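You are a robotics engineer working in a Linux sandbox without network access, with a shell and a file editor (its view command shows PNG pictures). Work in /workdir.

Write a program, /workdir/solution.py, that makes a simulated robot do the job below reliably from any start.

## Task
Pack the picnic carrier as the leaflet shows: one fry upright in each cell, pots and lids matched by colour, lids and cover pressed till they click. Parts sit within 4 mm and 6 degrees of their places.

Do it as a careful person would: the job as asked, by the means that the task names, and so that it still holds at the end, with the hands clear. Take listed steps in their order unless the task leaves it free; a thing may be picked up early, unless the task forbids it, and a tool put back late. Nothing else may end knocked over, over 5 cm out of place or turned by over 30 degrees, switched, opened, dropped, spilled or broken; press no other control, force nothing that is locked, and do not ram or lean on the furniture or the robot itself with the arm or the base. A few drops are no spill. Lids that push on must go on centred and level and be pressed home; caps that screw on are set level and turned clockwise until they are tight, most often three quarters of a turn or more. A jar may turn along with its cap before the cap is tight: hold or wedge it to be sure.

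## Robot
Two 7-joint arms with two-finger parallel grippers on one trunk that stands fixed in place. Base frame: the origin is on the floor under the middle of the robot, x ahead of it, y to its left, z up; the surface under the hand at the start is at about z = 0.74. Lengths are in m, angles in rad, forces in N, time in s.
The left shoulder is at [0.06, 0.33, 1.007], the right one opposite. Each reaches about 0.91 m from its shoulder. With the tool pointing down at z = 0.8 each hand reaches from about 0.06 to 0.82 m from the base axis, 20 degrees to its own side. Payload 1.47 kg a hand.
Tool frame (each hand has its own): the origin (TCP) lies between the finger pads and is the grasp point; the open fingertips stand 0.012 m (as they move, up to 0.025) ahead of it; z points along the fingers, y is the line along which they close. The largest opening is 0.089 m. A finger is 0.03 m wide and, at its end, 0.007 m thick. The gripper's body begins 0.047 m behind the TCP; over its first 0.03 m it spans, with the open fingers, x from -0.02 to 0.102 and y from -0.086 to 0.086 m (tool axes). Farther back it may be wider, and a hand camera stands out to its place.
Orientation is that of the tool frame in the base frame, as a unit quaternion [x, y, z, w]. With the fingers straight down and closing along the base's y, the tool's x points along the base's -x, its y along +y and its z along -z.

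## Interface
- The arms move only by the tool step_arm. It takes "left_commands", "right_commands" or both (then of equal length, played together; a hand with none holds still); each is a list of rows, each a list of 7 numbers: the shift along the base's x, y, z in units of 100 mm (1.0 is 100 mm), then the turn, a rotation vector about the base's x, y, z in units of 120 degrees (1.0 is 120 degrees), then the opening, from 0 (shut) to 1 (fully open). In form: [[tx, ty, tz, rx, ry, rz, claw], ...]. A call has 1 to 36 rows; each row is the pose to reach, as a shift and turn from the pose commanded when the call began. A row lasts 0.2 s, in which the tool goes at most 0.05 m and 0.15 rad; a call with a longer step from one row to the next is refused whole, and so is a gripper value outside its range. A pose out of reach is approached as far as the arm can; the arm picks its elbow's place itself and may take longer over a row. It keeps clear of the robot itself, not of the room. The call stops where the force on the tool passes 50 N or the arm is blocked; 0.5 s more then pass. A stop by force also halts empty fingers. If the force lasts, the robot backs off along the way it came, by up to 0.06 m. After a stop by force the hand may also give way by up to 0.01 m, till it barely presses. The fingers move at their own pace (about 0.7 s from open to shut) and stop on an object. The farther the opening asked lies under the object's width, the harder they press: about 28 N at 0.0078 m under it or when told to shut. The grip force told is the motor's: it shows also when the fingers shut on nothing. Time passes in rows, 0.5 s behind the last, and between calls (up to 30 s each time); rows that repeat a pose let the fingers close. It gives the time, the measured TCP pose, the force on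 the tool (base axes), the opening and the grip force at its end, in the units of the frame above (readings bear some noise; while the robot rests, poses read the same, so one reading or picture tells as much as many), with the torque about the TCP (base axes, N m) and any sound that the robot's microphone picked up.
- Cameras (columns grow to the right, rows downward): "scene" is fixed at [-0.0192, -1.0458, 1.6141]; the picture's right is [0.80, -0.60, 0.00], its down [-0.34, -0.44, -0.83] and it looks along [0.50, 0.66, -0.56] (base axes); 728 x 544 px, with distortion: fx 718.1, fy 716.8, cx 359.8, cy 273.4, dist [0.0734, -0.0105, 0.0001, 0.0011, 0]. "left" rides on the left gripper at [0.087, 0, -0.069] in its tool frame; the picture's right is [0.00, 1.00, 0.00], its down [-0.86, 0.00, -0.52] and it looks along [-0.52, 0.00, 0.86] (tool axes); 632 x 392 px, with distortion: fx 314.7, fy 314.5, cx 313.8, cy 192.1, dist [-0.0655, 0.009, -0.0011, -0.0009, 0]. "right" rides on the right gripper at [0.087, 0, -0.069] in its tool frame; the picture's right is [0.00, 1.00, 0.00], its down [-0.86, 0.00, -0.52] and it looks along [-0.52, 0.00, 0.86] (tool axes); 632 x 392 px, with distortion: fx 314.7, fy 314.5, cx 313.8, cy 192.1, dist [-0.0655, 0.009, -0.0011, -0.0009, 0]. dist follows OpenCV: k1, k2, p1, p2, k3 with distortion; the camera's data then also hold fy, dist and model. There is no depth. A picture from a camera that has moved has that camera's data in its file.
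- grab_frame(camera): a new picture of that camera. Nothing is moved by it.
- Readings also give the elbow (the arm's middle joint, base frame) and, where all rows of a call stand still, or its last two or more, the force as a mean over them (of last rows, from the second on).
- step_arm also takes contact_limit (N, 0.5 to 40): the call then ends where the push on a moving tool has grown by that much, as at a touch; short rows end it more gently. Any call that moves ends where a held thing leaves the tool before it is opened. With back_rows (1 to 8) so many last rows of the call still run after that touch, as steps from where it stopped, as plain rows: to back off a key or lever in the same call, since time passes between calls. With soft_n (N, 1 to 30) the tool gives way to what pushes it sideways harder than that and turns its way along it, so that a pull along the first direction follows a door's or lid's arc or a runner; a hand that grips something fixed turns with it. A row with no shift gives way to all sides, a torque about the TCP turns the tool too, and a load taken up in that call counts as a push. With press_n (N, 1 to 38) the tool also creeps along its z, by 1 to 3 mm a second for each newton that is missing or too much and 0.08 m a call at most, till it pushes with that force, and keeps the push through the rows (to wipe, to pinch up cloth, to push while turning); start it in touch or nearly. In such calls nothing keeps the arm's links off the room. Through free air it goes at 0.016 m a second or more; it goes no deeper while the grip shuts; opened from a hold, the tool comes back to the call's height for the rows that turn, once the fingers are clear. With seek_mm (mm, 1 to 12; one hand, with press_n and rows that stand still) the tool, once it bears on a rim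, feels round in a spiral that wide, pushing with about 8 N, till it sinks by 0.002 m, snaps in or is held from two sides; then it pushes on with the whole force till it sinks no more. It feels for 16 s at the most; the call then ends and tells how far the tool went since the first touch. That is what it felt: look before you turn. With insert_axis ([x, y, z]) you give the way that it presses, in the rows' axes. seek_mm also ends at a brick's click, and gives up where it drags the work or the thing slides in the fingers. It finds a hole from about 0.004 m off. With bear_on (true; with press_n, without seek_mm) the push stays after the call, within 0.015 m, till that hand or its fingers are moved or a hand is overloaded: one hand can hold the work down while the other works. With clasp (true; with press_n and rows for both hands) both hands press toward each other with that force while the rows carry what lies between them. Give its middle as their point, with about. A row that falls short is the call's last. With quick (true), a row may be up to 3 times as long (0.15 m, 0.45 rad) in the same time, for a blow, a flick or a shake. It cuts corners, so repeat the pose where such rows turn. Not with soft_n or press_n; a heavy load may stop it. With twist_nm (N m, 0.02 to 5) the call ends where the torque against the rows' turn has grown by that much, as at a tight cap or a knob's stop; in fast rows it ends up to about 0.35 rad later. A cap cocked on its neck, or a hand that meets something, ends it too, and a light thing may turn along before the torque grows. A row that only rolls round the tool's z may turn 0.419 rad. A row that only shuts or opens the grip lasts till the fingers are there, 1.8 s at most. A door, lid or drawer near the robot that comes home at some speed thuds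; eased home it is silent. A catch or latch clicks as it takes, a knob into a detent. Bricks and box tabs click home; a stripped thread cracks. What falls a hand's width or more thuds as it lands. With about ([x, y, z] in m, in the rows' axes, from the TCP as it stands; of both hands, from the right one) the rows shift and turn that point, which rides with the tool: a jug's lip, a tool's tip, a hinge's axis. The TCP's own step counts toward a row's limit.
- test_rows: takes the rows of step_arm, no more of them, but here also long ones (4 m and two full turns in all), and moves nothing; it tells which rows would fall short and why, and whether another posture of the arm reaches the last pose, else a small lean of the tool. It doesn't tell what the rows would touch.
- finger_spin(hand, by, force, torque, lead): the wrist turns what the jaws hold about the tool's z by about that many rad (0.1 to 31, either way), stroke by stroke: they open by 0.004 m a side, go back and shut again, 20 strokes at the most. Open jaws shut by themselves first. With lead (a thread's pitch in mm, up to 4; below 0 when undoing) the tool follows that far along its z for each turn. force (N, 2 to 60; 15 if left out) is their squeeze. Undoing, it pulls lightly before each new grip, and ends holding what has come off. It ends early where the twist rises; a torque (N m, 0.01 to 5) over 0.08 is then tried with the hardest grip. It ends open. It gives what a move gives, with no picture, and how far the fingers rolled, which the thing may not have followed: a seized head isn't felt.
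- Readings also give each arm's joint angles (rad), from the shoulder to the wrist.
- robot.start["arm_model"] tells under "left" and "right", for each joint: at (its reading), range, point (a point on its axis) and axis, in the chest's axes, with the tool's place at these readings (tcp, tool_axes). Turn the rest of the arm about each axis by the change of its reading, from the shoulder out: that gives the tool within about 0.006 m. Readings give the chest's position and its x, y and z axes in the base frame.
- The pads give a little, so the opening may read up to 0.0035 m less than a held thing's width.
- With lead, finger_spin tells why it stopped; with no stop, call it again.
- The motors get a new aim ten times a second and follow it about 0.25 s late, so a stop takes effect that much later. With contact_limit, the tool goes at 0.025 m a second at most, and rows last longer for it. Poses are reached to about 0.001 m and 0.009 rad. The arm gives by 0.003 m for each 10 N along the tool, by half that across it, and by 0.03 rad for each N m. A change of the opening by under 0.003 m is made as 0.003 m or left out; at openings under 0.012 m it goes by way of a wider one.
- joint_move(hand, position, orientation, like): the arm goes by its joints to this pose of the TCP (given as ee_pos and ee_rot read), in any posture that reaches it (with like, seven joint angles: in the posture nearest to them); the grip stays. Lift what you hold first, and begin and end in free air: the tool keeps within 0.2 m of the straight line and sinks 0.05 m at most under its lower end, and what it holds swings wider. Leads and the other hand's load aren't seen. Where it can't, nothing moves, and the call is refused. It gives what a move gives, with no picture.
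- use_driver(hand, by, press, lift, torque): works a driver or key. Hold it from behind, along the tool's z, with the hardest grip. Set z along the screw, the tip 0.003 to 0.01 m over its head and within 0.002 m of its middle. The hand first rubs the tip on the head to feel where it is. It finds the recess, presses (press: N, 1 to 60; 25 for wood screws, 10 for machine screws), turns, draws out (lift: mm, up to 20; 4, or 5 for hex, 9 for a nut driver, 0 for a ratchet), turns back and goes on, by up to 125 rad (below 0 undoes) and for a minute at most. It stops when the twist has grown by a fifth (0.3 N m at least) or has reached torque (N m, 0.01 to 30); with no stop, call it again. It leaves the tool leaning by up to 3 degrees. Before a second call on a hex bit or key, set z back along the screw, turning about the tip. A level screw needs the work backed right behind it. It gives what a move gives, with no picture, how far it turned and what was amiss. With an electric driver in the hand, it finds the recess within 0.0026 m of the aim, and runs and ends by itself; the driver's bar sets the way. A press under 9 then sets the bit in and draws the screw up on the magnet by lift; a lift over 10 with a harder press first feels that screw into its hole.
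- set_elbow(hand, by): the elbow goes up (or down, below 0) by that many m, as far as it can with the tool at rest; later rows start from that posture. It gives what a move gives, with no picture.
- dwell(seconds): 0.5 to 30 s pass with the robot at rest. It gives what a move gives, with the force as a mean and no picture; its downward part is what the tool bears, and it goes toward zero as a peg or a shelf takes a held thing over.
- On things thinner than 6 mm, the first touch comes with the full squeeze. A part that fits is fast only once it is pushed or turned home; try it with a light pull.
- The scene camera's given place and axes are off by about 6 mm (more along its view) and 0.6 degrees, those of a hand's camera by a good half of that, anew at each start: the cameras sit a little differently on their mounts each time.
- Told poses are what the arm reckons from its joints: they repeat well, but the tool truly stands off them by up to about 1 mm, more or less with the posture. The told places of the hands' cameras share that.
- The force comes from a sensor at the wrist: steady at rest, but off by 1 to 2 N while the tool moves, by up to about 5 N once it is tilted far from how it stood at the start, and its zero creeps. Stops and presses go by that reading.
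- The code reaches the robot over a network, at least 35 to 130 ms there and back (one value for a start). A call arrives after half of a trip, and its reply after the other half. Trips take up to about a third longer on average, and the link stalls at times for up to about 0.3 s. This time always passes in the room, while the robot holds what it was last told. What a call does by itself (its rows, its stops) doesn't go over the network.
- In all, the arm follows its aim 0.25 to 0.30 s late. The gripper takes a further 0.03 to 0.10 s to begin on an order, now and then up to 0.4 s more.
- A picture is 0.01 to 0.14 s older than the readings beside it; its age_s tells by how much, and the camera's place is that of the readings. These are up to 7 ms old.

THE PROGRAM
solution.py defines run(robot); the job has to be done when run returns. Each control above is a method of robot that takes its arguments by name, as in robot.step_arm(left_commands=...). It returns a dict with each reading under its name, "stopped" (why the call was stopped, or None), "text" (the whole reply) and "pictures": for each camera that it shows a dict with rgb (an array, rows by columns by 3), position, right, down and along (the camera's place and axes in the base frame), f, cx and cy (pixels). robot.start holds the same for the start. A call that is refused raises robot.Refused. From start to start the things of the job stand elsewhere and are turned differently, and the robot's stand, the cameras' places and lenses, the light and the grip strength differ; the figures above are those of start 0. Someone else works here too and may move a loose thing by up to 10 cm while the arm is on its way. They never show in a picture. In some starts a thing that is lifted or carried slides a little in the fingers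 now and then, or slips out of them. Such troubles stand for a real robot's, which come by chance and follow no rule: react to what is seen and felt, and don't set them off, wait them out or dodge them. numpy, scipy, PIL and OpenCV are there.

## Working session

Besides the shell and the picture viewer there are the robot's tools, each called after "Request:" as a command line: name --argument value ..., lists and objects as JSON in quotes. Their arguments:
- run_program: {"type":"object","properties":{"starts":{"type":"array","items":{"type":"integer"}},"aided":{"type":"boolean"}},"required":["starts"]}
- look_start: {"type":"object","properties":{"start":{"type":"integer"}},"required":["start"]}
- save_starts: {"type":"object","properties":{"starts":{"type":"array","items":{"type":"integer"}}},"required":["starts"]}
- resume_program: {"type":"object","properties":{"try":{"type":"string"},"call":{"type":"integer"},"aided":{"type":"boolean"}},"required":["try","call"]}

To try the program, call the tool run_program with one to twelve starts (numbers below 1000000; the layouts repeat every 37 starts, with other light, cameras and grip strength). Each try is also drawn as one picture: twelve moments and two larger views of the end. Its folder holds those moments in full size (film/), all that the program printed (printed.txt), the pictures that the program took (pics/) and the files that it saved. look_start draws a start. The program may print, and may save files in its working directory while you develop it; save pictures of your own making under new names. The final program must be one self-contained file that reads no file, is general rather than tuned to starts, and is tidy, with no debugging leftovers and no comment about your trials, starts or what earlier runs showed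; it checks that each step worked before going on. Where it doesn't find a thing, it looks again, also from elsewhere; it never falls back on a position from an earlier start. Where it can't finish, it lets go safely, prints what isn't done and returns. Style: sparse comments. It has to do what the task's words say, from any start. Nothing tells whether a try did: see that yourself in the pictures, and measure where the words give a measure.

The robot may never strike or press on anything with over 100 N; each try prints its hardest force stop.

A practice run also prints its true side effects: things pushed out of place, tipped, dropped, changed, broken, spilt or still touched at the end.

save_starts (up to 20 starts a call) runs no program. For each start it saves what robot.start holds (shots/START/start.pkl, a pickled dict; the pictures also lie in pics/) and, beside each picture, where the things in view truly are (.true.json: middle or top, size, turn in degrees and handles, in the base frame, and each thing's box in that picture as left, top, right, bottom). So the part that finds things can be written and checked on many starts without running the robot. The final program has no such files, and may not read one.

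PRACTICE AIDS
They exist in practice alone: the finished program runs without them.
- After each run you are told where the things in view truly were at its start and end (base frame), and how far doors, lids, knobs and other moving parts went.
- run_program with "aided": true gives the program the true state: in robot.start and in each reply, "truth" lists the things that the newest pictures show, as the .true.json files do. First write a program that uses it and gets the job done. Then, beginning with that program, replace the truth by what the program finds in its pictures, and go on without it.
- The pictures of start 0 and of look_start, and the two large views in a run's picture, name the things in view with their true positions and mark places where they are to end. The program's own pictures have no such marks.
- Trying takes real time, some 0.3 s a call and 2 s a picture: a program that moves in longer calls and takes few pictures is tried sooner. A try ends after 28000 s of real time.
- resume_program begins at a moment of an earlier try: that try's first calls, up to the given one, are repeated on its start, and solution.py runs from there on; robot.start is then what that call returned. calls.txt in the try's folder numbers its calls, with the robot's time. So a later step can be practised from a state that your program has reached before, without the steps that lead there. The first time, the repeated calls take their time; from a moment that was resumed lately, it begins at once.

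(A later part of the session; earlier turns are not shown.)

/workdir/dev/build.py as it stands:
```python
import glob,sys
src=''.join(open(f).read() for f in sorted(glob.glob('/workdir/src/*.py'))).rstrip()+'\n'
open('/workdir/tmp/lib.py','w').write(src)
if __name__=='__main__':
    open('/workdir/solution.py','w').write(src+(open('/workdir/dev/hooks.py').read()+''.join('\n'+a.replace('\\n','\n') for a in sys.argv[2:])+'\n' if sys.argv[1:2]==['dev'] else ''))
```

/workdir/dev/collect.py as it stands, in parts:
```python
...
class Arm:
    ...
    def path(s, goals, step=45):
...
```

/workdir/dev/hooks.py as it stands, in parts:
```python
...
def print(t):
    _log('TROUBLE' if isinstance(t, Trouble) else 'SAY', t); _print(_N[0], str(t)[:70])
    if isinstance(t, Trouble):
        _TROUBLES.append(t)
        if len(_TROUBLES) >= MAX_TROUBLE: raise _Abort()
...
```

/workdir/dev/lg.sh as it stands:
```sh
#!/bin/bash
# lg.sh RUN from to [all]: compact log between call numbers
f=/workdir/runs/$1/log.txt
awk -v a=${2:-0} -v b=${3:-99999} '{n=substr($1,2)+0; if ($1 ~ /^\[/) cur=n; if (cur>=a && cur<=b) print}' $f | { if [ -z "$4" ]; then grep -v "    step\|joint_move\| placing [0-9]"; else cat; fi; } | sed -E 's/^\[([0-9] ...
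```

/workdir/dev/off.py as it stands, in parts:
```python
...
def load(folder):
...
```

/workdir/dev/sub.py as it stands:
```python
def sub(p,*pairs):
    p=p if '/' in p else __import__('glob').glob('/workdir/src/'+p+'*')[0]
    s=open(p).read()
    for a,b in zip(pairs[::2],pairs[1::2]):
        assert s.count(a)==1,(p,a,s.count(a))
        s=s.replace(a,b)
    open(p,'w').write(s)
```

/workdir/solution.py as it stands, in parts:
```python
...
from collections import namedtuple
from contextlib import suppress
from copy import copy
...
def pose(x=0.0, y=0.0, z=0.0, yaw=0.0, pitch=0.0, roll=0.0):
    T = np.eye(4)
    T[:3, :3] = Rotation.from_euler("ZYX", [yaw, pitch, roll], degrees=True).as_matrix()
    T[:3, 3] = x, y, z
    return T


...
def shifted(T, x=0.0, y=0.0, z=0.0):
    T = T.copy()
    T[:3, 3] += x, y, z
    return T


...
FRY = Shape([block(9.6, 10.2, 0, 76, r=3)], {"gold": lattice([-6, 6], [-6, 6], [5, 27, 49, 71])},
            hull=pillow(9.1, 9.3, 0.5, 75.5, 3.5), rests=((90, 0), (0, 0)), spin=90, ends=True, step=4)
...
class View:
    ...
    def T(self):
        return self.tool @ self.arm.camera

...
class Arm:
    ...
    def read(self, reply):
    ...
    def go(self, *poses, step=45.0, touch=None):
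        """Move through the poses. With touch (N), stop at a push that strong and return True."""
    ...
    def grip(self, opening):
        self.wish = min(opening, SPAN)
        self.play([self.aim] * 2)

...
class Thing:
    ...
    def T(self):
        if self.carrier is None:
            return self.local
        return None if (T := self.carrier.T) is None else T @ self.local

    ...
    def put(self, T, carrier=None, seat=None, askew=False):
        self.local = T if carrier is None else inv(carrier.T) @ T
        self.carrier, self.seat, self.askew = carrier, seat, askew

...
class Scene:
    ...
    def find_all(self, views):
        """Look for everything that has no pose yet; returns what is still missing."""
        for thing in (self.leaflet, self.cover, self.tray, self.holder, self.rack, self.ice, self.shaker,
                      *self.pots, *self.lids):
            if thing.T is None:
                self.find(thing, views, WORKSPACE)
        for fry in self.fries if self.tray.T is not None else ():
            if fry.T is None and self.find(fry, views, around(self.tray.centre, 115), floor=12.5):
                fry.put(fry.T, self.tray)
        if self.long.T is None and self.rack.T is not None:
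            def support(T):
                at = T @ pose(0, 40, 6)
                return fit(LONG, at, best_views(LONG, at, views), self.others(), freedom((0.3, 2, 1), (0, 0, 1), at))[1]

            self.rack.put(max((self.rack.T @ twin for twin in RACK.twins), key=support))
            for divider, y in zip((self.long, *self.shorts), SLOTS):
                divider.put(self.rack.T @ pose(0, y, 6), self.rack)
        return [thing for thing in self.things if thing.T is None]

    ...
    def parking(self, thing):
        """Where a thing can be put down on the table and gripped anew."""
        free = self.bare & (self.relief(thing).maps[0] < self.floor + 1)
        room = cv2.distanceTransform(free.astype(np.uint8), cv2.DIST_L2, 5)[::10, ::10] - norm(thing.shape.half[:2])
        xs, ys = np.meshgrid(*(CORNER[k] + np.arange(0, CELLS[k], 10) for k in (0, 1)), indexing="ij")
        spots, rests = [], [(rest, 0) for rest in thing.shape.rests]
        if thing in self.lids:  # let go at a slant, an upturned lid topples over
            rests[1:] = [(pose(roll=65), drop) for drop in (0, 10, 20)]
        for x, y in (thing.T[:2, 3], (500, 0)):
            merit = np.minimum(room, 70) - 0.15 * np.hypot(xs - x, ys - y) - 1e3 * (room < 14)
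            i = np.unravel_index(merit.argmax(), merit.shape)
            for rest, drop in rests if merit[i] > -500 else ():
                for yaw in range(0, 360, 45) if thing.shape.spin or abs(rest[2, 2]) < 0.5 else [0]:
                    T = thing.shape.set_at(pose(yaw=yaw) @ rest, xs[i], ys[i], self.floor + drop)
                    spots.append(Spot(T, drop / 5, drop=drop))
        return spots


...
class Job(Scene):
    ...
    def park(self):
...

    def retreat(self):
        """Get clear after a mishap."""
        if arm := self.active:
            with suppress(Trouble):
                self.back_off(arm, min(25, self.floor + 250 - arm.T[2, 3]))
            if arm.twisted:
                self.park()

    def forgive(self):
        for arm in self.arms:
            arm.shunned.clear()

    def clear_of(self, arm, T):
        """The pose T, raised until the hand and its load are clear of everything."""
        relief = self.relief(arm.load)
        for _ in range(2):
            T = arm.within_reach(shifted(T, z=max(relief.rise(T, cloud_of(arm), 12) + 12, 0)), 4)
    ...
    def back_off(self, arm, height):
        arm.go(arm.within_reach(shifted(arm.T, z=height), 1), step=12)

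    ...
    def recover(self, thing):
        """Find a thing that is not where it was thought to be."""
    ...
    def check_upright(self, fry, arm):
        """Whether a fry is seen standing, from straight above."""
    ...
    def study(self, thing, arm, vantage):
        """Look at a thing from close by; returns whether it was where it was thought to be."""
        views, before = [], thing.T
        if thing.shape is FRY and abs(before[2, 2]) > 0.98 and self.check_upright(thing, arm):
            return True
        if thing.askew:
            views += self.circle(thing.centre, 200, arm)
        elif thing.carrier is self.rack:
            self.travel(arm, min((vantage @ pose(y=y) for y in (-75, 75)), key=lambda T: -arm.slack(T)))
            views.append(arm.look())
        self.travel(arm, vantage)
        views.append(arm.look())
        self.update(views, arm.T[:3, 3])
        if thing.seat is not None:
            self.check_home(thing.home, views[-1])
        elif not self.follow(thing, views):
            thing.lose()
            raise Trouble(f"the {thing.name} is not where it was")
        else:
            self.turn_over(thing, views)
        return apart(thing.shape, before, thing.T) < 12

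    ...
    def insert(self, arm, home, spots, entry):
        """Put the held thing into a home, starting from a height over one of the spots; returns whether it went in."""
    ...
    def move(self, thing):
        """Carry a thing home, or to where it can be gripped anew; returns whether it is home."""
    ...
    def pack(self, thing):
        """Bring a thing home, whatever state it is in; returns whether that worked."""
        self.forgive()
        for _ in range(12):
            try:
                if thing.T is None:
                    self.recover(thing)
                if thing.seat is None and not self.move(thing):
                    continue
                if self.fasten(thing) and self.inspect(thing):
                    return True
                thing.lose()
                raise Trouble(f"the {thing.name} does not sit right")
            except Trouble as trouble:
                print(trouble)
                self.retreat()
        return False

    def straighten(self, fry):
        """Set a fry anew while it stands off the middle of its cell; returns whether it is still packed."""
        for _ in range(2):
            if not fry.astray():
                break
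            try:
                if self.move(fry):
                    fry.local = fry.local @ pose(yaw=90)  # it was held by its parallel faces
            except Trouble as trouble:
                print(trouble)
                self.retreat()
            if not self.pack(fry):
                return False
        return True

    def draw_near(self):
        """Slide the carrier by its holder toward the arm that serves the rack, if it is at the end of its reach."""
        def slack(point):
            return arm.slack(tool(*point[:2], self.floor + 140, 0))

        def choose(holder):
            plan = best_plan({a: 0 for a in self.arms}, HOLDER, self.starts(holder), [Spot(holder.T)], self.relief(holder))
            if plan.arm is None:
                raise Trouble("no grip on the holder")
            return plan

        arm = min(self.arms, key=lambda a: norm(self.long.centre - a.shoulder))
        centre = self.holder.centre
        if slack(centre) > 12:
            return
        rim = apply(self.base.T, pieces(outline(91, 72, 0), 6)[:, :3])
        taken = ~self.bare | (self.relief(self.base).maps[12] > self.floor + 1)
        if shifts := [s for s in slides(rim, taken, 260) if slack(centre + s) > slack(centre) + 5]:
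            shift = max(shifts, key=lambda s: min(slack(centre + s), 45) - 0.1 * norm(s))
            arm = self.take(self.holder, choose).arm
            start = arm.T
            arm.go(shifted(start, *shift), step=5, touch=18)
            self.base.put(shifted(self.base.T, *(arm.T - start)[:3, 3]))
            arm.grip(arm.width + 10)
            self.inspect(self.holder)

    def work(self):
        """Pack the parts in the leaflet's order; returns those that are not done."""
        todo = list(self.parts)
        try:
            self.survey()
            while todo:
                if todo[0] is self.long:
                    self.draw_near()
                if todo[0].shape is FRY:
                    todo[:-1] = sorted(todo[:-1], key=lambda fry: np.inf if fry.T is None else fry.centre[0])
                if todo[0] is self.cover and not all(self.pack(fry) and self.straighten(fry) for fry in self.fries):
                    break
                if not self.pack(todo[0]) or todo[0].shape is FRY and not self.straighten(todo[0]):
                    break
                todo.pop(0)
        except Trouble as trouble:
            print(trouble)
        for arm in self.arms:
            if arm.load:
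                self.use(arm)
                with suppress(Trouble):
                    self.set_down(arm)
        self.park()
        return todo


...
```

View /workdir/tmp/o.png

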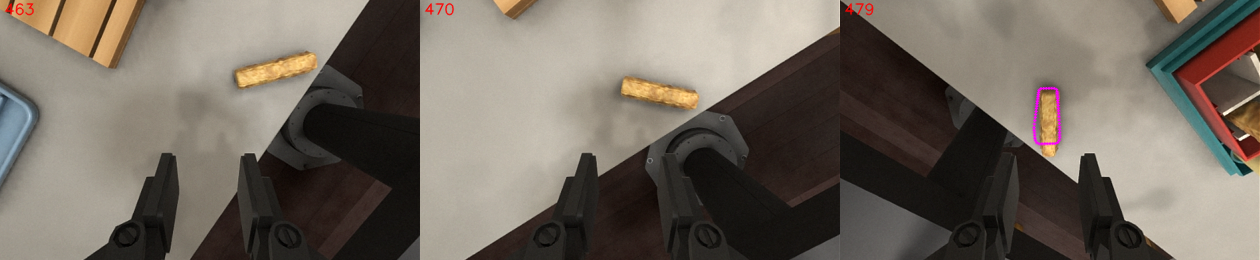

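```bash
cd /workdir && python - <<'E'
import sys; sys.path.insert(0,'dev')
from sub import sub
sub('10','from contextlib import suppress','from contextlib import contextmanager, suppress')
sub('50','[::10, ::10] - norm(thing.shape.half[:2])','[::10, ::10] - thing.shape.radius')
sub('60','''    def retreat(self):
        """Get clear after a mishap."""
        if arm := self.active:
            with suppress(Trouble):
                self.back_off(arm, min(25, self.floor + 250 - arm.T[2, 3]))
            if arm.twisted:
                self.park()
''','''    def retreat(self):
        if arm := self.active:
            with suppress(Trouble):
                self.back_off(arm, min(25, self.floor + 250 - arm.T[2, 3]))
            if arm.twisted:
                self.park()

    @contextmanager
    def attempt(self):
        """After a mishap in the block, tell of it and get clear."""
        try:
            yield
        except Trouble as trouble:
            print(trouble)
            self.retreat()
''',
'''        if thing.shape is FRY and abs(before[2, 2]) > 0.98 and self.check_upright(thing, arm):
            return True
        if thing.askew:
''','''        standing = thing.shape is FRY and abs(before[2, 2]) > 0.98
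        if standing and self.check_upright(thing, arm):
            return True
        if standing or thing.askew:
''',
'''            try:
                if thing.T is None:
                    self.recover(thing)''','''            with self.attempt():
                if thing.T is None:
                    self.recover(thing)''',
'''does not sit right")
            except Trouble as trouble:
                print(trouble)
                self.retreat()
''','''does not sit right")
''',
'''            try:
                if self.move(fry):
                    fry.local = fry.local @ pose(yaw=90)  # it was held by its parallel faces
            except Trouble as trouble:
                print(trouble)
                self.retreat()
''','''            with self.attempt():
                if self.move(fry):
                    fry.local = fry.local @ pose(yaw=90)  # it was held by its parallel faces
''',
'''            arm.go(shifted(start, *shift), step=5, touch=18)
            self.base.put(shifted(self.base.T, *(arm.T - start)[:3, 3]))
            arm.grip(arm.width + 10)
''','''            try:
                arm.go(shifted(start, *shift), step=5, touch=18)
            finally:
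                self.base.put(shifted(self.base.T, *(arm.T - start)[:3, 3]))
                arm.grip(arm.width + 10)
''',
'''                if todo[0] is self.long:
                    self.draw_near()
''','''                if todo[0] is self.long:
                    with self.attempt():
                        self.draw_near()
''')
E
python dev/build.py dev 'MAX_TROUBLE=25' && python -c "import ast;ast.parse(open('solution.py').read())"
```

```text
(no output)
```

Request:
run_program --starts '[21,23,24,28,29,30,31,32,35]' --aided true

```text
start 21: the program ran to its end; ended at 898 s after 488 calls; force stops 0; side effects: pc fry1 is still touched; picture: runs/023_start21/film.png
truly, at the start (base frame, m): carrier base middle [0.654, -0.04, 0.754], turned 93.0 degrees; mayonnaise pot middle [0.567, -0.188, 0.761], turned 28.0 degrees; horseradish pot middle [0.539, -0.276, 0.761], turned -30.0 degrees; mustard pot middle [0.525, 0.031, 0.761], turned -14.0 degrees; ice pack middle [0.497, 0.289, 0.771], turned 167.0 degrees; parmesan shaker middle [0.634, 0.091, 0.773], turned -90.0 degrees; fry holder middle [0.476, 0.199, 0.765], turned -7.0 degrees; long divider middle [0.663, 0.22, 0.771], turned -73.0 degrees; short divider middle [0.625, 0.208, 0.771], turned -73.0 degrees; short divider middle [0.586, 0.196, 0.771], turned -73.0 degrees; zucchini fry middle [0.632, 0.468, 0.762], turned -83.0 degrees; zucchini fry middle [0.635, 0.427, 0.762], turned -90.0 degrees; zucchini fry middle [0.639, 0.377, 0.762], turned -84.0 degrees; zucchini fry middle [0.74, 0.479, 0.762], turned -88.0 degrees; zucchini fry middle [0.743, 0.429, 0.762], turned -82.0 degrees; zucchini fry middle [0.746, 0.385, 0.762], turned -86.0 degrees
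truly, at the end (base frame, m): carrier base middle [0.607, 0.019, 0.754], turned 95.0 degrees; mayonnaise pot middle [0.575, -0.039, 0.767], turned 32.0 degrees; horseradish pot middle [0.57, 0.016, 0.767], turned -9.0 degrees; mustard pot middle [0.566, 0.07, 0.767], turned -25.0 degrees; ice pack middle [0.607, 0.072, 0.777], turned 95.0 degrees; parmesan shaker middle [0.644, 0.075, 0.779], turned -115.0 degrees; fry holder middle [0.637, -0.008, 0.771], turned 95.0 degrees; long divider middle [0.637, -0.008, 0.775], turned -85.0 degrees; short divider middle [0.635, 0.008, 0.775], turned 5.0 degrees; short divider middle [0.639, -0.025, 0.775], turned 5.0 degrees; zucchini fry middle [0.653, -0.007, 0.788], turned 5.0 degrees; zucchini fry middle [0.348, 0.402, 1.016], turned -81.0 degrees; zucchini fry middle [0.639, 0.377, 0.762], turned -84.0 degrees; zucchini fry middle [0.74, 0.479, 0.762], turned -88.0 degrees; zucchini fry middle [0.743, 0.429, 0.762], turned -82.0 degrees; zucchini fry middle [0.746, 0.385, 0.762], turned -86.0 degrees
419 the left arm did not get there. 
425 the left arm did not get there. 
431 the left arm did not get there. 
437 the left arm did not get there. 
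443 the left arm did not get there. 
449 the left arm did not get there. 
455 the left arm did not get there. 
461 the left arm did not get there. 
463 the left arm did not get there. 
465 the left arm did not get there. 
471 the left arm did not get there. 
477 the left arm did not get there. 
479 the left arm did not get there. 
481 the left arm did not get there. 
488 not done: fry, fry, fry, fry, fry, cover

start 23: the program ran to its end; ended at 1204 s after 633 calls; force stops 0; side effects: none; picture: runs/023_start23/film.png
truly, at the start (base frame, m): carrier base middle [0.709, -0.048, 0.754], turned -90.0 degrees; mayonnaise pot middle [0.786, -0.191, 0.761], turned -88.0 degrees; horseradish pot middle [0.739, -0.362, 0.761], turned -166.0 degrees; mustard pot middle [0.611, -0.23, 0.761], turned 2.0 degrees; ice pack middle [0.571, 0.257, 0.771], turned 66.0 degrees; parmesan shaker middle [0.535, -0.051, 0.773], turned 10.0 degrees; fry holder middle [0.554, 0.094, 0.765], turned -65.0 degrees; long divider middle [0.747, 0.134, 0.771], turned -97.0 degrees; short divider middle [0.707, 0.139, 0.771], turned -97.0 degrees; short divider middle [0.667, 0.144, 0.771], turned -97.0 degrees; zucchini fry middle [0.675, 0.334, 0.762], turned -81.0 degrees; zucchini fry middle [0.679, 0.293, 0.762], turned -88.0 degrees; zucchini fry middle [0.684, 0.243, 0.762], turned -82.0 degrees; zucchini fry middle [0.782, 0.348, 0.762], turned -86.0 degrees; zucchini fry middle [0.787, 0.298, 0.762], turned -80.0 degrees; zucchini fry middle [0.791, 0.255, 0.762], turned -84.0 degrees
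truly, at the end (base frame, m): carrier base middle [0.674, -0.026, 0.754], turned -90.0 degrees; mayonnaise pot middle [0.711, 0.029, 0.767], turned -118.0 degrees; horseradish pot middle [0.712, -0.025, 0.767], turned -104.0 degrees; mustard pot middle [0.712, -0.08, 0.767], turned 17.0 degrees; ice pack middle [0.671, -0.079, 0.777], turned 91.0 degrees; parmesan shaker middle [0.635, -0.079, 0.779], turned -5.0 degrees; fry holder middle [0.647, 0.005, 0.771], turned 90.0 degrees; long divider middle [0.648, 0.004, 0.775], turned -89.0 degrees; short divider middle [0.647, 0.021, 0.775], turned 1.0 degrees; short divider middle [0.648, -0.012, 0.775], turned -180.0 degrees; zucchini fry middle [0.665, 0.004, 0.788], turned 0.0 degrees; zucchini fry middle [0.664, 0.037, 0.788], turned 0.0 degrees; zucchini fry middle [0.631, 0.036, 0.788], turned 0.0 degrees; zucchini fry middle [0.664, -0.028, 0.788], turned 0.0 degrees; zucchini fry middle [0.632, -0.03, 0.788], turned 1.0 degrees; zucchini fry middle [0.631, 0.006, 0.788], turned -89.0 degrees
137 the grip on the white lid missed
463 something is in the way of the fry
473 something is in the way of the fry
538 something is in the way of the fry
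633 the carrier is packed

start 24: the program ran to its end; ended at 968 s after 531 calls; force stops 0; side effects: none; picture: runs/023_start24/film.png
truly, at the start (base frame, m): carrier base middle [0.683, -0.033, 0.754], turned -105.0 degrees; mayonnaise pot middle [0.609, -0.245, 0.761], turned 80.0 degrees; horseradish pot middle [0.594, -0.317, 0.761], turned 23.0 degrees; mustard pot middle [0.522, -0.087, 0.761], turned -59.0 degrees; ice pack middle [0.555, 0.094, 0.771], turned -82.0 degrees; parmesan shaker middle [0.474, -0.012, 0.773], turned 73.0 degrees; fry holder middle [0.572, 0.215, 0.765], turned 177.0 degrees; long divider middle [0.772, 0.185, 0.771], turned -97.0 degrees; short divider middle [0.732, 0.19, 0.771], turned -97.0 degrees; short divider middle [0.693, 0.194, 0.771], turned -97.0 degrees; zucchini fry middle [0.588, 0.419, 0.762], turned -80.0 degrees; zucchini fry middle [0.593, 0.378, 0.762], turned -87.0 degrees; zucchini fry middle [0.6, 0.328, 0.762], turned -81.0 degrees; zucchini fry middle [0.694, 0.436, 0.762], turned -85.0 degrees; zucchini fry middle [0.701, 0.387, 0.762], turned -79.0 degrees; zucchini fry middle [0.707, 0.344, 0.762], turned -83.0 degrees
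truly, at the end (base frame, m): carrier base middle [0.691, -0.03, 0.754], turned -105.0 degrees; horseradish pot middle [0.727, -0.039, 0.767], turned 53.0 degrees; mustard pot middle [0.713, -0.093, 0.767], turned -60.0 degrees; ice pack middle [0.674, -0.08, 0.777], turned -105.0 degrees; parmesan shaker middle [0.638, -0.07, 0.779], turned 59.0 degrees; fry holder middle [0.673, 0.006, 0.771], turned 75.0 degrees; long divider middle [0.674, 0.006, 0.775], turned -105.0 degrees; short divider middle [0.678, 0.022, 0.775], turned -15.0 degrees; short divider middle [0.669, -0.01, 0.775], turned 165.0 degrees; zucchini fry middle [0.691, 0.002, 0.788], turned -105.0 degrees; zucchini fry middle [0.666, 0.043, 0.788], turned -16.0 degrees; zucchini fry middle [0.649, -0.023, 0.788], turned -106.0 degrees; zucchini fry middle [0.697, 0.031, 0.788], turned -15.0 degrees; zucchini fry middle [0.658, 0.008, 0.788], turned -14.0 degrees; zucchini fry middle [0.68, -0.031, 0.788], turned -14.0 degrees; white pot lid middle [0.742, 0.014, 0.787], turned -114.0 degrees
141 no grip on the white lid
531 the carrier is packed

start 28: the program ran to its end; ended at 1021 s after 545 calls; force stops 0; side effects: none; picture: runs/023_start28/film.png
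truly, at the start (base frame, m): carrier base middle [0.669, -0.141, 0.754], turned 4.0 degrees; mayonnaise pot middle [0.608, -0.327, 0.761], turned -84.0 degrees; horseradish pot middle [0.646, -0.494, 0.761], turned -161.0 degrees; mustard pot middle [0.686, -0.302, 0.761], turned -148.0 degrees; ice pack middle [0.525, 0.242, 0.771], turned -99.0 degrees; parmesan shaker middle [0.619, -0.393, 0.773], turned 17.0 degrees; fry holder middle [0.567, 0.074, 0.765], turned -105.0 degrees; long divider middle [0.753, 0.038, 0.771], turned -82.0 degrees; short divider middle [0.714, 0.032, 0.771], turned -82.0 degrees; short divider middle [0.674, 0.026, 0.771], turned -82.0 degrees; zucchini fry middle [0.644, 0.29, 0.762], turned -68.0 degrees; zucchini fry middle [0.657, 0.251, 0.762], turned -75.0 degrees; zucchini fry middle [0.673, 0.204, 0.762], turned -69.0 degrees; zucchini fry middle [0.745, 0.328, 0.762], turned -73.0 degrees; zucchini fry middle [0.761, 0.281, 0.762], turned -67.0 degrees; zucchini fry middle [0.775, 0.24, 0.762], turned -71.0 degrees
truly, at the end (base frame, m): carrier base middle [0.537, -0.139, 0.754], turned 2.0 degrees; mayonnaise pot middle [0.481, -0.104, 0.767], turned -67.0 degrees; horseradish pot middle [0.536, -0.102, 0.767], turned -158.0 degrees; mustard pot middle [0.591, -0.1, 0.767], turned -130.0 degrees; ice pack middle [0.592, -0.14, 0.777], turned 2.0 degrees; parmesan shaker middle [0.593, -0.177, 0.779], turned 34.0 degrees; fry holder middle [0.508, -0.168, 0.771], turned -178.0 degrees; long divider middle [0.508, -0.169, 0.775], turned 2.0 degrees; short divider middle [0.524, -0.168, 0.775], turned -88.0 degrees; short divider middle [0.491, -0.169, 0.775], turned -88.0 degrees; zucchini fry middle [0.507,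 -0.184, 0.788], turned -88.0 degrees; zucchini fry middle [0.507, -0.151, 0.788], turned 2.0 degrees; zucchini fry middle [0.54, -0.185, 0.788], turned -88.0 degrees; zucchini fry middle [0.474, -0.154, 0.788], turned 3.0 degrees; zucchini fry middle [0.54, -0.151, 0.788], turned 3.0 degrees; zucchini fry middle [0.475, -0.187, 0.788], turned 3.0 degrees
545 the carrier is packed

start 29: the program ran to its end; ended at 1082 s after 589 calls; force stops 0; side effects: none; picture: runs/023_start29/film.png
truly, at the start (base frame, m): carrier base middle [0.579, -0.084, 0.754], turned 80.0 degrees; mayonnaise pot middle [0.652, -0.328, 0.761], turned 46.0 degrees; horseradish pot middle [0.587, -0.422, 0.761], turned -107.0 degrees; mustard pot middle [0.72, -0.207, 0.761], turned -97.0 degrees; ice pack middle [0.52, 0.236, 0.771], turned -82.0 degrees; parmesan shaker middle [0.515, -0.51, 0.773], turned -4.0 degrees; fry holder middle [0.502, 0.123, 0.765], turned -85.0 degrees; long divider middle [0.692, 0.092, 0.771], turned -83.0 degrees; short divider middle [0.653, 0.087, 0.771], turned -83.0 degrees; short divider middle [0.613, 0.083, 0.771], turned -83.0 degrees; zucchini fry middle [0.631, 0.303, 0.762], turned -69.0 degrees; zucchini fry middle [0.643, 0.264, 0.762], turned -76.0 degrees; zucchini fry middle [0.658, 0.216, 0.762], turned -70.0 degrees; zucchini fry middle [0.732, 0.339, 0.762], turned -74.0 degrees; zucchini fry middle [0.748, 0.292, 0.762], turned -68.0 degrees; zucchini fry middle [0.761, 0.251, 0.762], turned -72.0 degrees
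truly, at the end (base frame, m): carrier base middle [0.551, -0.066, 0.754], turned 80.0 degrees; horseradish pot middle [0.514, -0.059, 0.767], turned -88.0 degrees; mustard pot middle [0.524, -0.005, 0.767], turned -77.0 degrees; ice pack middle [0.564, -0.014, 0.777], turned -100.0 degrees; parmesan shaker middle [0.601, -0.019, 0.779], turned 46.0 degrees; fry holder middle [0.572, -0.099, 0.771], turned -100.0 degrees; long divider middle [0.573, -0.1, 0.775], turned -100.0 degrees; short divider middle [0.575, -0.083, 0.775], turned -10.0 degrees; short divider middle [0.569, -0.115, 0.775], turned -10.0 degrees; zucchini fry middle [0.589, -0.102, 0.788], turned -10.0 degrees; zucchini fry middle [0.595, -0.068, 0.788], turned -10.0 degrees; zucchini fry middle [0.583, -0.133, 0.788], turned 170.0 degrees; zucchini fry middle [0.563, -0.064, 0.788], turned -11.0 degrees; zucchini fry middle [0.555, -0.096, 0.788], turned -12.0 degrees; zucchini fry middle [0.55, -0.128, 0.788], turned -10.0 degrees; white pot lid middle [0.506, -0.113, 0.786], turned -67.0 degrees
589 the carrier is packed

start 30: the program ran to its end; ended at 1020 s after 547 calls; force stops 0; side effects: none; picture: runs/023_start30/film.png
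truly, at the start (base frame, m): carrier base middle [0.622, -0.027, 0.754], turned 151.0 degrees; mayonnaise pot middle [0.565, -0.264, 0.761], turned -112.0 degrees; horseradish pot middle [0.51, -0.387, 0.761], turned 156.0 degrees; mustard pot middle [0.532, -0.191, 0.761], turned -65.0 degrees; ice pack middle [0.491, 0.272, 0.771], turned 54.0 degrees; parmesan shaker middle [0.44, -0.044, 0.773], turned 48.0 degrees; fry holder middle [0.509, 0.158, 0.765], turned 3.0 degrees; long divider middle [0.711, 0.17, 0.771], turned -95.0 degrees; short divider middle [0.672, 0.174, 0.771], turned -95.0 degrees; short divider middle [0.632, 0.178, 0.771], turned -95.0 degrees; zucchini fry middle [0.662, 0.418, 0.762], turned -99.0 degrees; zucchini fry middle [0.653, 0.377, 0.762], turned -106.0 degrees; zucchini fry middle [0.643, 0.328, 0.762], turned -100.0 degrees; zucchini fry middle [0.768, 0.398, 0.762], turned -104.0 degrees; zucchini fry middle [0.758, 0.349, 0.762], turned -98.0 degrees; zucchini fry middle [0.748, 0.307, 0.762], turned -102.0 degrees
truly, at the end (base frame, m): carrier base middle [0.629, -0.023, 0.754], turned 152.0 degrees; mustard pot middle [0.563, -0.03, 0.767], turned -48.0 degrees; ice pack middle [0.584, 0.006, 0.777], turned -29.0 degrees; parmesan shaker middle [0.601, 0.038, 0.779], turned 49.0 degrees; fry holder middle [0.669, -0.015, 0.771], turned -28.0 degrees; long divider middle [0.669, -0.015, 0.775], turned -28.0 degrees; short divider middle [0.654, -0.007, 0.775], turned -118.0 degrees; short divider middle [0.683, -0.023, 0.775], turned -119.0 degrees; zucchini fry middle [0.677, -0.001, 0.788], turned -29.0 degrees; zucchini fry middle [0.633, -0.013, 0.788], turned 152.0 degrees; zucchini fry middle [0.649,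 0.018, 0.788], turned 151.0 degrees; zucchini fry middle [0.69, -0.045, 0.788], turned 150.0 degrees; zucchini fry middle [0.706, -0.015, 0.788], turned -117.0 degrees; zucchini fry middle [0.66, -0.031, 0.788], turned -29.0 degrees; white pot lid middle [0.66, -0.082, 0.786], turned 11.0 degrees; purple pot lid middle [0.612, -0.056, 0.787], turned 4.0 degrees
547 the carrier is packed

start 31: the program ran to its end; ended at 1047 s after 571 calls; force stops 0; side effects: none; picture: runs/023_start31/film.png
truly, at the start (base frame, m): carrier base middle [0.562, -0.121, 0.754], turned 38.0 degrees; mayonnaise pot middle [0.616, -0.325, 0.761], turned 0.0 degrees; horseradish pot middle [0.531, -0.367, 0.761], turned -115.0 degrees; mustard pot middle [0.539, -0.297, 0.761], turned -82.0 degrees; ice pack middle [0.408, 0.214, 0.771], turned -77.0 degrees; parmesan shaker middle [0.406, -0.203, 0.773], turned -104.0 degrees; fry holder middle [0.449, 0.076, 0.765], turned 90.0 degrees; long divider middle [0.645, 0.08, 0.771], turned -93.0 degrees; short divider middle [0.605, 0.082, 0.771], turned -93.0 degrees; short divider middle [0.565, 0.084, 0.771], turned -93.0 degrees; zucchini fry middle [0.637, 0.316, 0.762], turned -87.0 degrees; zucchini fry middle [0.637, 0.274, 0.762], turned -94.0 degrees; zucchini fry middle [0.637, 0.224, 0.762], turned -88.0 degrees; zucchini fry middle [0.745, 0.319, 0.762], turned -92.0 degrees; zucchini fry middle [0.745, 0.269, 0.762], turned -86.0 degrees; zucchini fry middle [0.745, 0.226, 0.762], turned -90.0 degrees
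truly, at the end (base frame, m): carrier base middle [0.567, -0.118, 0.754], turned 38.0 degrees; mayonnaise pot middle [0.501, -0.123, 0.767], turned 23.0 degrees; horseradish pot middle [0.545, -0.089, 0.767], turned -138.0 degrees; mustard pot middle [0.588, -0.056, 0.767], turned -60.0 degrees; ice pack middle [0.612, -0.089, 0.777], turned -143.0 degrees; parmesan shaker middle [0.635, -0.117, 0.779], turned -107.0 degrees; fry holder middle [0.561, -0.157, 0.771], turned 38.0 degrees; long divider middle [0.561, -0.157, 0.775], turned -142.0 degrees; short divider middle [0.574, -0.147, 0.775], turned -52.0 degrees; short divider middle [0.548, -0.167, 0.775], turned -52.0 degrees; zucchini fry middle [0.552, -0.145, 0.788], turned 127.0 degrees; zucchini fry middle [0.525, -0.165, 0.788], turned 129.0 degrees; zucchini fry middle [0.571, -0.169, 0.788], turned -142.0 degrees; zucchini fry middle [0.576, -0.125, 0.788], turned 127.0 degrees; zucchini fry middle [0.598, -0.151, 0.788], turned 129.0 degrees; zucchini fry middle [0.545, -0.189, 0.788], turned 126.0 degrees
571 the carrier is packed

start 32: the program ran to its end; ended at 1102 s after 579 calls; force stops 0; side effects: none; picture: runs/023_start32/film.png
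truly, at the start (base frame, m): carrier base middle [0.651, -0.026, 0.754], turned 3.0 degrees; mayonnaise pot middle [0.643, -0.25, 0.761], turned 4.0 degrees; horseradish pot middle [0.657, -0.326, 0.761], turned -79.0 degrees; mustard pot middle [0.706, -0.158, 0.761], turned 2.0 degrees; ice pack middle [0.559, 0.263, 0.771], turned -112.0 degrees; parmesan shaker middle [0.591, -0.413, 0.773], turned 171.0 degrees; fry holder middle [0.546, 0.126, 0.765], turned 107.0 degrees; long divider middle [0.75, 0.115, 0.771], turned -86.0 degrees; short divider middle [0.71, 0.113, 0.771], turned -86.0 degrees; short divider middle [0.67, 0.11, 0.771], turned -86.0 degrees; zucchini fry middle [0.724, 0.371, 0.762], turned -111.0 degrees; zucchini fry middle [0.707, 0.333, 0.762], turned -118.0 degrees; zucchini fry middle [0.686, 0.288, 0.762], turned -112.0 degrees; zucchini fry middle [0.823, 0.329, 0.762], turned -116.0 degrees; zucchini fry middle [0.803, 0.284, 0.762], turned -110.0 degrees; zucchini fry middle [0.785, 0.244, 0.762], turned -114.0 degrees
truly, at the end (base frame, m): carrier base middle [0.658, -0.022, 0.754], turned 3.0 degrees; mayonnaise pot middle [0.601, 0.012, 0.767], turned 23.0 degrees; mustard pot middle [0.711, 0.018, 0.767], turned 19.0 degrees; ice pack middle [0.712, -0.022, 0.777], turned -177.0 degrees; parmesan shaker middle [0.714, -0.06, 0.779], turned -156.0 degrees; fry holder middle [0.629, -0.051, 0.771], turned 4.0 degrees; long divider middle [0.629, -0.051, 0.775], turned 4.0 degrees; short divider middle [0.612, -0.052, 0.775], turned -86.0 degrees; short divider middle [0.645, -0.05, 0.775], turned -86.0 degrees; zucchini fry middle [0.662, -0.064, 0.788], turned 3.0 degrees; zucchini fry middle [0.628, -0.033, 0.788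], turned 3.0 degrees; zucchini fry middle [0.598, -0.07, 0.788], turned 5.0 degrees; zucchini fry middle [0.631, -0.067, 0.788], turned 4.0 degrees; zucchini fry middle [0.595, -0.037, 0.788], turned 4.0 degrees; zucchini fry middle [0.661, -0.034, 0.788], turned 3.0 degrees; white pot lid middle [0.601, 0.012, 0.786], turned 133.0 degrees
163 the grip on the purple lid missed
368 the left arm did not get there. 
374 the left arm did not get there. 
579 the carrier is packed

start 35: the program ran to its end; ended at 1010 s after 536 calls; force stops 0; side effects: none; picture: runs/023_start35/film.png
truly, at the start (base frame, m): carrier base middle [0.634, 0.024, 0.754], turned 36.0 degrees; mayonnaise pot middle [0.56, -0.265, 0.761], turned 98.0 degrees; horseradish pot middle [0.615, -0.347, 0.761], turned -111.0 degrees; mustard pot middle [0.547, -0.137, 0.761], turned -91.0 degrees; ice pack middle [0.468, 0.461, 0.771], turned -74.0 degrees; parmesan shaker middle [0.472, -0.068, 0.773], turned 18.0 degrees; fry holder middle [0.48, 0.247, 0.765], turned -30.0 degrees; long divider middle [0.689, 0.261, 0.771], turned -96.0 degrees; short divider middle [0.649, 0.265, 0.771], turned -96.0 degrees; short divider middle [0.609, 0.269, 0.771], turned -96.0 degrees; zucchini fry middle [0.582, 0.455, 0.762], turned -84.0 degrees; zucchini fry middle [0.584, 0.414, 0.762], turned -91.0 degrees; zucchini fry middle [0.587, 0.364, 0.762], turned -85.0 degrees; zucchini fry middle [0.689, 0.464, 0.762], turned -89.0 degrees; zucchini fry middle [0.692, 0.414, 0.762], turned -83.0 degrees; zucchini fry middle [0.695, 0.371, 0.762], turned -87.0 degrees
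truly, at the end (base frame, m): carrier base middle [0.639, 0.024, 0.754], turned 35.0 degrees; horseradish pot middle [0.618, 0.054, 0.767], turned -136.0 degrees; mustard pot middle [0.662, 0.086, 0.767], turned -85.0 degrees; ice pack middle [0.684, 0.053, 0.777], turned -145.0 degrees; parmesan shaker middle [0.706, 0.022, 0.779], turned 39.0 degrees; fry holder middle [0.63, -0.017, 0.771], turned 35.0 degrees; long divider middle [0.63, -0.017, 0.775], turned -145.0 degrees; short divider middle [0.617, -0.027, 0.775], turned 125.0 degrees; short divider middle [0.644, -0.008, 0.775], turned -55.0 degrees; zucchini fry middle [0.641, -0.03, 0.788], turned -144.0 degrees; zucchini fry middle [0.622, -0.004, 0.788], turned -144.0 degrees; zucchini fry middle [0.593, -0.021, 0.788], turned -55.0 degrees; zucchini fry middle [0.614, -0.048, 0.788], turned 125.0 degrees; zucchini fry middle [0.668, -0.01, 0.788], turned 126.0 degrees; zucchini fry middle [0.648, 0.015, 0.788], turned 126.0 degrees; white pot lid middle [0.573, 0.022, 0.787], turned -119.0 degrees
138 no grip on the white lid
536 the carrier is packed
```

```bash
cd /workdir; W=230 dev/lg.sh 023_start21 400 432 all; echo; W=230 dev/lg.sh 023_start32 355 380 all
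```

```text
401 grip FRY q 0.66 d [0 0.3 -0.4] r [-0.7 0 0] err [0.1 1.3 -1.9]
401 refit BASE q 0.85 d [0.4 0.3 0] err [0.7 -1.2 0.8]
401 refit HOLDER q 0.91 d [-0.1 0.1 0] err [0.6 -0.9 0.8]
401 placing 0.0 lean 1 bear 34 slack 35 seat 1 drop 0
402 step l 19 [653.4 -7.9 831.8] F [-0.1, -0.6, 1.0] w 0.0183 q [0.5 0.9 0 1.1 0 1.2 0.6] stopped in row 18 (left hand): the force on the tool changed by as much as was asked; the 
402 descend short 3.8
403 step l 2 [653.4 -7.9 831.8] F [-0.1, -0.6, 0.5] w 0.0273 q [0.5 0.9 0 1.1 0 1.2 0.6] 
403 insert True
403 PACK fry (654.0 -7.6 750.8 yaw -85.4 tilt 0.0)
404 step l 5 [653.4 -8 863.7] F [-0.4, -0.7, 0.7] w 0.0273 q [0.5 0.9 0 1 0 1.2 0.6] 
405 step l 12 [607.5 20.1 874.4] F [-0.2, -0.3, 0.7] w 0.0273 q [0.4 0.4 0.1 1.9 -0.1 0.5 0.1] 
407 refit BASE q 0.82 d [-0.4 -0.1 0.1] err [0.4 -1.3 0.9]
407 refit HOLDER q 0.94 d [0.1 0 0] err [0.4 -1.1 0.9]
407 placing end q 0.60
407 placing end q 0.67
407 placing end q 0.57
407 placing end q 0.62
407 placing end q 0.61
407 placing end q 0.65
407 inspect fry 1.00 local (-0.5 15.6 4.0 yaw 2.5 tilt 0.0) TRUE off [-0.4 -0.3 0] yaw 0 tilt 0
407 PACKED fry True
407 STRAIGHT True astray False
407 PACK fry (598.4 425.9 762.4 yaw -0.2 tilt 90.0)
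407 plan left cost 8.5 w 19 pick[2.3 lean 45 bear -10 slack 315 open 34] place[3.7 lean -45 bear 121 slack 136 open 28 seat 3 drop 0]
409 step l 22 [586.9 426.2 847.9] F [-0.4, 0.5, 1.2] w 0.0341 q [-0.3 0.2 0.2 2.4 0.7 0.1 -0.8] 
410 step l 3 [586.3 425.3 849] F [-0.3, 0.2, 0.7] w 0.0341 q [-0.3 0.2 0.2 2.4 0.7 0.1 -0.8] 
412 refit FRY q 0.57 d [-1.1 1 0] r [0 0 1.8] err [-0.7 0.7 0.4]
412 plan left cost 8.6 w 19 pick[2.3 lean 45 bear -9 slack 317 open 34] place[3.7 lean -45 bear 121 slack 136 open 28 seat 3 drop 0]
414 step l 7 [593.5 426.1 811.4] F [-0.6, 0.1, 1.1] w 0.0341 q [-1.2 0.8 1.2 2.4 0.7 -0.7 -1.2] 
415 step l 12 [593.3 424.9 779.1] F [-0.9, 0.4, 1.4] w 0.0341 q [-1.1 1 1.1 2.4 0.6 -0.8 -1.2] 
415 descend short 0.1
416 step l 2 [593.3 425 779.2] F [-0.5, 0.3, 1.2] w 0.0201 q [-1.1 1 1.1 2.4 0.6 -0.8 -1.2] 
416 took w 20.1 q [-1.1 1 1.1 2.4 0.6 -0.8 -1.2]
417 step l 5 [593.8 425 795] F [-0.6, 0.4, 0.5] w 0.0201 q [-1.2 0.9 1.1 2.4 0.6 -0.7 -1.2] 
417 placing 3.7 lean -45 bear 121 slack 136 seat 3 drop 0
418 step l 22 [644.7 75.5 913.3] F [-0.6, 1.3, 0.4] w 0.0201 q [-0.1 1.3 1.4 0.6 2.4 -1.2 -1.2] 
419 step l 5 [645.2 66.8 915] F [-0.4, 0.8, 0.3] w 0.0201 q [0 1.5 2.1 0.5 1.8 -1.4 -1.1] left hand out of reach, approached as far as the arm can: row 1 (row 1: the arm is stretched; short by 0.008 m and 0.035 rad)
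419 TROUBLE the left arm did not get there. 
420 step l 5 [643.8 66.9 927.4] F [-1.1, 0.6, 0.2] w 0.0201 q [0 1.5 2.2 0.5 1.6 -1.5 -1.1] left hand out of reach, approached as far as the arm can: row 2 (row 2: the arm is stretched; short by 0.005 m and 0.0 rad)
421 step l 22 [357 370.1 1048.7] F [-0.5, -0.2, 0.1] w 0.0201 q [-1.5 0.8 2.1 2 2.5 -1.6 -2.3] 
422 step l 5 [330.4 400.4 1060.1] F [-0.2, -0.3, 0.2] w 0.0201 q [-1.6 0.8 2.1 2 2.5 -1.6 -2.5] 
423 REFUSED joint_move it found no way there; nothing moved
423 placing 3.8 lean -45 bear 121 slack 136 seat 3 drop 0
424 step l 22 [598.2 98.6 941.5] F [-0.6, 0.3, 0.8] w 0.0201 q [-0.3 1.1 1.2 1 2.7 -1.2 -1.3] 
425 step l 7 [627.4 67.1 929.1] F [-0.9, 0.6, 0.9] w 0.0201 q [0 1.3 1.2 0.4 2.7 -1.3 -1.3] left hand out of reach, approached as far as the arm can: row 3 (row 3: the arm is stretched; short by 0.015 m and 0.052 rad)
425 TROUBLE the left arm did not get there. 
426 step l 5 [624.8 68 953.7] F [-0.9, 0.0, -0.3] w 0.0201 q [0 1.3 1.2 0.4 2.6 -1.4 -1.2] 
427 step l 22 [357.4 371 1051.6] F [0.0, -0.3, 0.1] w 0.0201 q [-1.5 0.8 2.1 2 2.5 -1.6 -2.3] 
428 step l 5 [329.8 400.2 1060.4] F [-0.2, -0.3, 0.1] w 0.0201 q [-1.6 0.8 2.2 2 2.5 -1.6 -2.5] 
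429 REFUSED joint_move it found no way there; nothing moved
429 placing 3.8 lean -45 bear 121 slack 136 seat 3 drop 0
430 step l 22 [598.9 98.4 941.1] F [-1.2, 0.4, 0.6] w 0.0201 q [-0.3 1.1 1.2 1 2.7 -1.2 -1.3] 
431 step l 7 [628.8 63.5 926.3] F [-1.0, 0.3, 0.5] w 0.0201 q [0 1.3 1.2 0.4 2.6 -1.3 -1.2] left hand out of reach, approached as far as the arm can: row 3 (row 3: the arm is stretched; short by 0.011 m and 0.035 rad)
431 TROUBLE the left arm did not get there. 
432 step l 5 [626.2 64.1 951.1] F [-1.1, 0.4, 0.5] w 0.0201 q [0 1.3 1.3 0.4 2.6 -1.4 -1.2] 

355 step l 5 [642.6 -50.5 874.2] F [-0.2, -0.3, -0.8] w 0.0 q [0.5 1 0.1 0.9 -0.1 1.3 -0.9] 
357 refit BASE q 0.89 d [-0.1 -0.1 0.1] err [-0.7 -1.5 -0.5]
357 refit HOLDER q 0.93 d [-0.1 -0.1 0] err [-0.5 -1.2 -0.5]
357 refit SHORT q 0.84 d [-0.4 0 0] err [-1.4 -1.2 -0.5]
357 inspect short divider 1.00 local (-16.1 0.0 4.0 yaw -89.9 tilt 0.0) TRUE off [0.5 0 0] yaw 0 tilt 0
357 PACKED short divider True
357 PACK fry (721.1 272.8 762.0 yaw 157.9 tilt 90.0)
357 plan left cost 8.9 w 19 pick[2.3 lean 45 bear -19 slack 268 open 34] place[3.5 lean -45 bear 125 slack 142 open 28 seat 0 drop 4]
359 step l 22 [641 305.8 847.7] F [0.2, 1.2, -0.2] w 0.034 q [-0.1 0.3 0.2 2.2 0.6 0.2 -1] 
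361 refit FRY q 0.64 d [-0.5 -0.9 0] err [-0.6 -1.9 0]
361 plan left cost 8.7 w 19 pick[2.3 lean 45 bear -19 slack 266 open 34] place[3.5 lean -45 bear 125 slack 142 open 28 seat 0 drop 4]
363 step l 7 [649.8 300.7 811.5] F [0.8, 1.5, 0.2] w 0.034 q [-1 1 1.2 2.2 1 -0.5 -1.8] 
364 step l 11 [650.6 300.2 781.9] F [0.6, 1.4, 0.4] w 0.034 q [-1 1.1 1.2 2.2 0.8 -0.6 -1.7] 
364 descend short -1.0
365 step l 2 [650.7 300 782.3] F [0.8, 1.0, 1.6] w 0.02 q [-0.9 1.1 1.2 2.2 0.9 -0.6 -1.7] 
365 took w 20.0 q [-0.9 1.1 1.2 2.2 0.9 -0.6 -1.7]
366 step l 5 [650.9 300.1 798.6] F [0.6, 1.9, -0.1] w 0.02 q [-0.9 1 1.2 2.2 0.9 -0.5 -1.8] 
366 placing 3.5 lean -45 bear 125 slack 142 seat 0 drop 4
367 step l 22 [628.2 24.1 886.8] F [0.4, -0.4, -0.2] w 0.02 q [-0.2 1.3 1.4 0.9 2.4 -1 -1.2] 
368 step l 6 [625.3 -4.3 888.1] F [0.5, -0.6, -0.3] w 0.02 q [0.1 1.4 1.4 0.5 2.4 -1.2 -1.1] left hand out of reach, approached as far as the arm can: row 3 (row 3: the arm is stretched; short by 0.012 m and 0.087 rad)
368 TROUBLE the left arm did not get there. 
369 step l 5 [623.7 -3.3 913.2] F [0.4, 0.5, -0.3] w 0.02 q [0.1 1.4 1.5 0.5 2.3 -1.3 -1.1] 
370 step l 22 [378.6 334.2 1037.3] F [-0.2, -0.2, -0.5] w 0.02 q [-1.3 0.9 2 2 2.4 -1.5 -2.1] 
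371 step l 7 [330.5 400.3 1060.6] F [0.0, -0.2, -0.6] w 0.02 q [-1.6 0.8 2.1 2 2.5 -1.6 -2.5] 
372 REFUSED joint_move it found no way there; nothing moved
372 placing 4.3 lean -45 bear 126 slack 99 seat 3 drop 4
373 step l 22 [578 65.5 930.3] F [-0.1, -0.2, -0.5] w 0.02 q [-0.2 1 1.2 1.1 2.7 -1.1 -1.3] 
374 step l 10 [612.1 17.5 912.1] F [0.5, -0.3, -0.3] w 0.02 q [0.1 1.3 1.2 0.4 2.6 -1.3 -1.3] left hand out of reach, approached as far as the arm can: row 4 (row 4: the arm is stretched; short by 0.021 m and 0.07 rad)
374 TROUBLE the left arm did not get there. 
375 step l 5 [609.2 18.2 937.2] F [0.4, -0.2, -0.3] w 0.02 q [0.1 1.3 1.3 0.4 2.5 -1.4 -1.3] 
376 step l 22 [367 352 1043.8] F [-0.2, -0.5, -1.2] w 0.02 q [-1.4 0.8 2 2 2.5 -1.6 -2.2] 
377 step l 6 [329.6 399.7 1060.2] F [0.0, -0.1, -0.6] w 0.02 q [-1.6 0.8 2.1 2 2.5 -1.6 -2.5] 
378 REFUSED joint_move it found no way there; nothing moved
378 placing 4.4 lean -45 bear 129 slack 158 seat 5 drop 4
379 step l 22 [535.9 49.4 925.6] F [0.9, -0.4, -0.3] w 0.02 q [-0.4 1 1.2 1.4 2.7 -1 -1.2] 
380 step l 9 [594.6 -50.2 887.1] F [0.4, -0.4, -0.1] w 0.02 q [0 1.3 1.2 0.8 2.7 -1 -1] 
```

```bash
cd /workdir && for r in runs/01[67]_* runs/02*; do a=$(grep -c "REFUSED joint_move" $r/log.txt); b=$(grep -c "did not get there" $r/log.txt); c=$(grep -c "  joint_move" $r/log.txt); d=$(grep -c "test:" $r/log.txt); echo -n "$(basename $r):$a/$c/$b/$d "; done; echo; python - <<'E'
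import pickle,numpy as np
np.set_printoptions(suppress=True,precision=4,linewidth=200)
s=pickle.load(open('shots/0/start.pkl','rb'))
print([k for k in s]); m=s['arm_model']; print(m.keys()); print(m['left']); print(s['chest position'],s['chest axes'])
E
```

```text
016_start0:0/4/0/112 016_start13:0/2/0/0 016_start18:0/2/0/0 016_start22:0/4/0/0 016_start26:0/6/0/2 016_start3:0/4/0/0 016_start34:0/7/0/7 016_start5:0/5/0/1 016_start7:0/3/0/4 016_start8:0/5/0/1 017_start0:0/6/0/0 017_start12:0/5/0/0 017_start13:0/4/0/0 017_start22:0/5/0/1 017_start36:0/5/0/0 017_start5:0/7/0/2 017_start7:0/7/0/11 017_start8:0/2/7/1 020_start5:1/2/0/0 021_start1:0/16/0/2 021_start16:0/9/0/0 021_start26:0/11/0/0 021_start3:0/13/0/3 021_start34:0/12/0/86 021_start8:0/16/0/1 022_start113:0/5/0/0 022_start117:0/7/0/1 022_start120:1/8/0/1 022_start121:0/5/0/0 022_start122:0/4/0/0 022_start125:0/4/0/0 022_start126:0/8/0/0 022_start128:0/6/0/2 022_start130:0/8/0/0 022_start131:0/6/0/0 023_start21:13/3/14/0 023_start23:0/7/0/1 023_start24:0/4/0/0 023_start28:0/5/0/3 023_start29:0/7/0/1 023_start30:0/7/0/0 023_start31:0/7/0/0 023_start32:5/6/2/4 023_start35:0/5/0/0 
['stopped', 'text', 'clock', 'left_ee_pos', 'left_ee_rot', 'left_wrist_force', 'left_wrist_torque', 'left_opening', 'left_gripper_force', 'left_joint angles', 'left_elbow', 'right_ee_pos', 'right_ee_rot', 'right_wrist_force', 'right_wrist_torque', 'right_opening', 'right_gripper_force', 'right_joint angles', 'right_elbow', 'chest position', 'chest axes', 'pictures', 'arm_model']
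dict_keys(['left', 'right'])
{'at': [1.28596, -0.60772, -0.96272, 2.19493, -0.50021, 1.35228, -2.60455], 'range': [[-3.05433, 3.05433], [-2.02458, 2.05949], [-3.05433, 3.05433], [-0.05236, 3.15905], [-3.05433, 3.05433], [-1.65806, 3.10669], [-3.05433, 3.05433]], 'point': [[0.06, 0.33, 0.0], [0.06, 0.33, 0.0], [0.013, 0.4905, 0.2405], [0.0613, 0.479, 0.2577], [0.3805, 0.3329, 0.2504], [0.3805, 0.3329, 0.2504], [0.446, 0.294, 0.1535]], 'axis': [[0.0, 0.0, -1.0], [0.9597, 0.281, 0.0], [0.1605, -0.5479, -0.821], [0.3589, 0.8072, -0.4686], [-0.8399, 0.4983, 0.2151], [0.5102, 0.8601, -0.0003], [-0.0014, 0.0011, 1.0]], 'slides': [False, False, False, False, False, False, False], 'tcp': [0.4462, 0.2938, 0.0037], 'tool_axes': [[-1.0, -0.0017, -0.0014], [-0.0017, 1.0, -0.0011], [0.0014, -0.0011, -1.0]]}
[0.0001, -0.0001, 1.0069] [[1.0, 0.0004, 0.0], [-0.0004, 1.0, 0.0], [0.0, 0.0, 1.0]]
```

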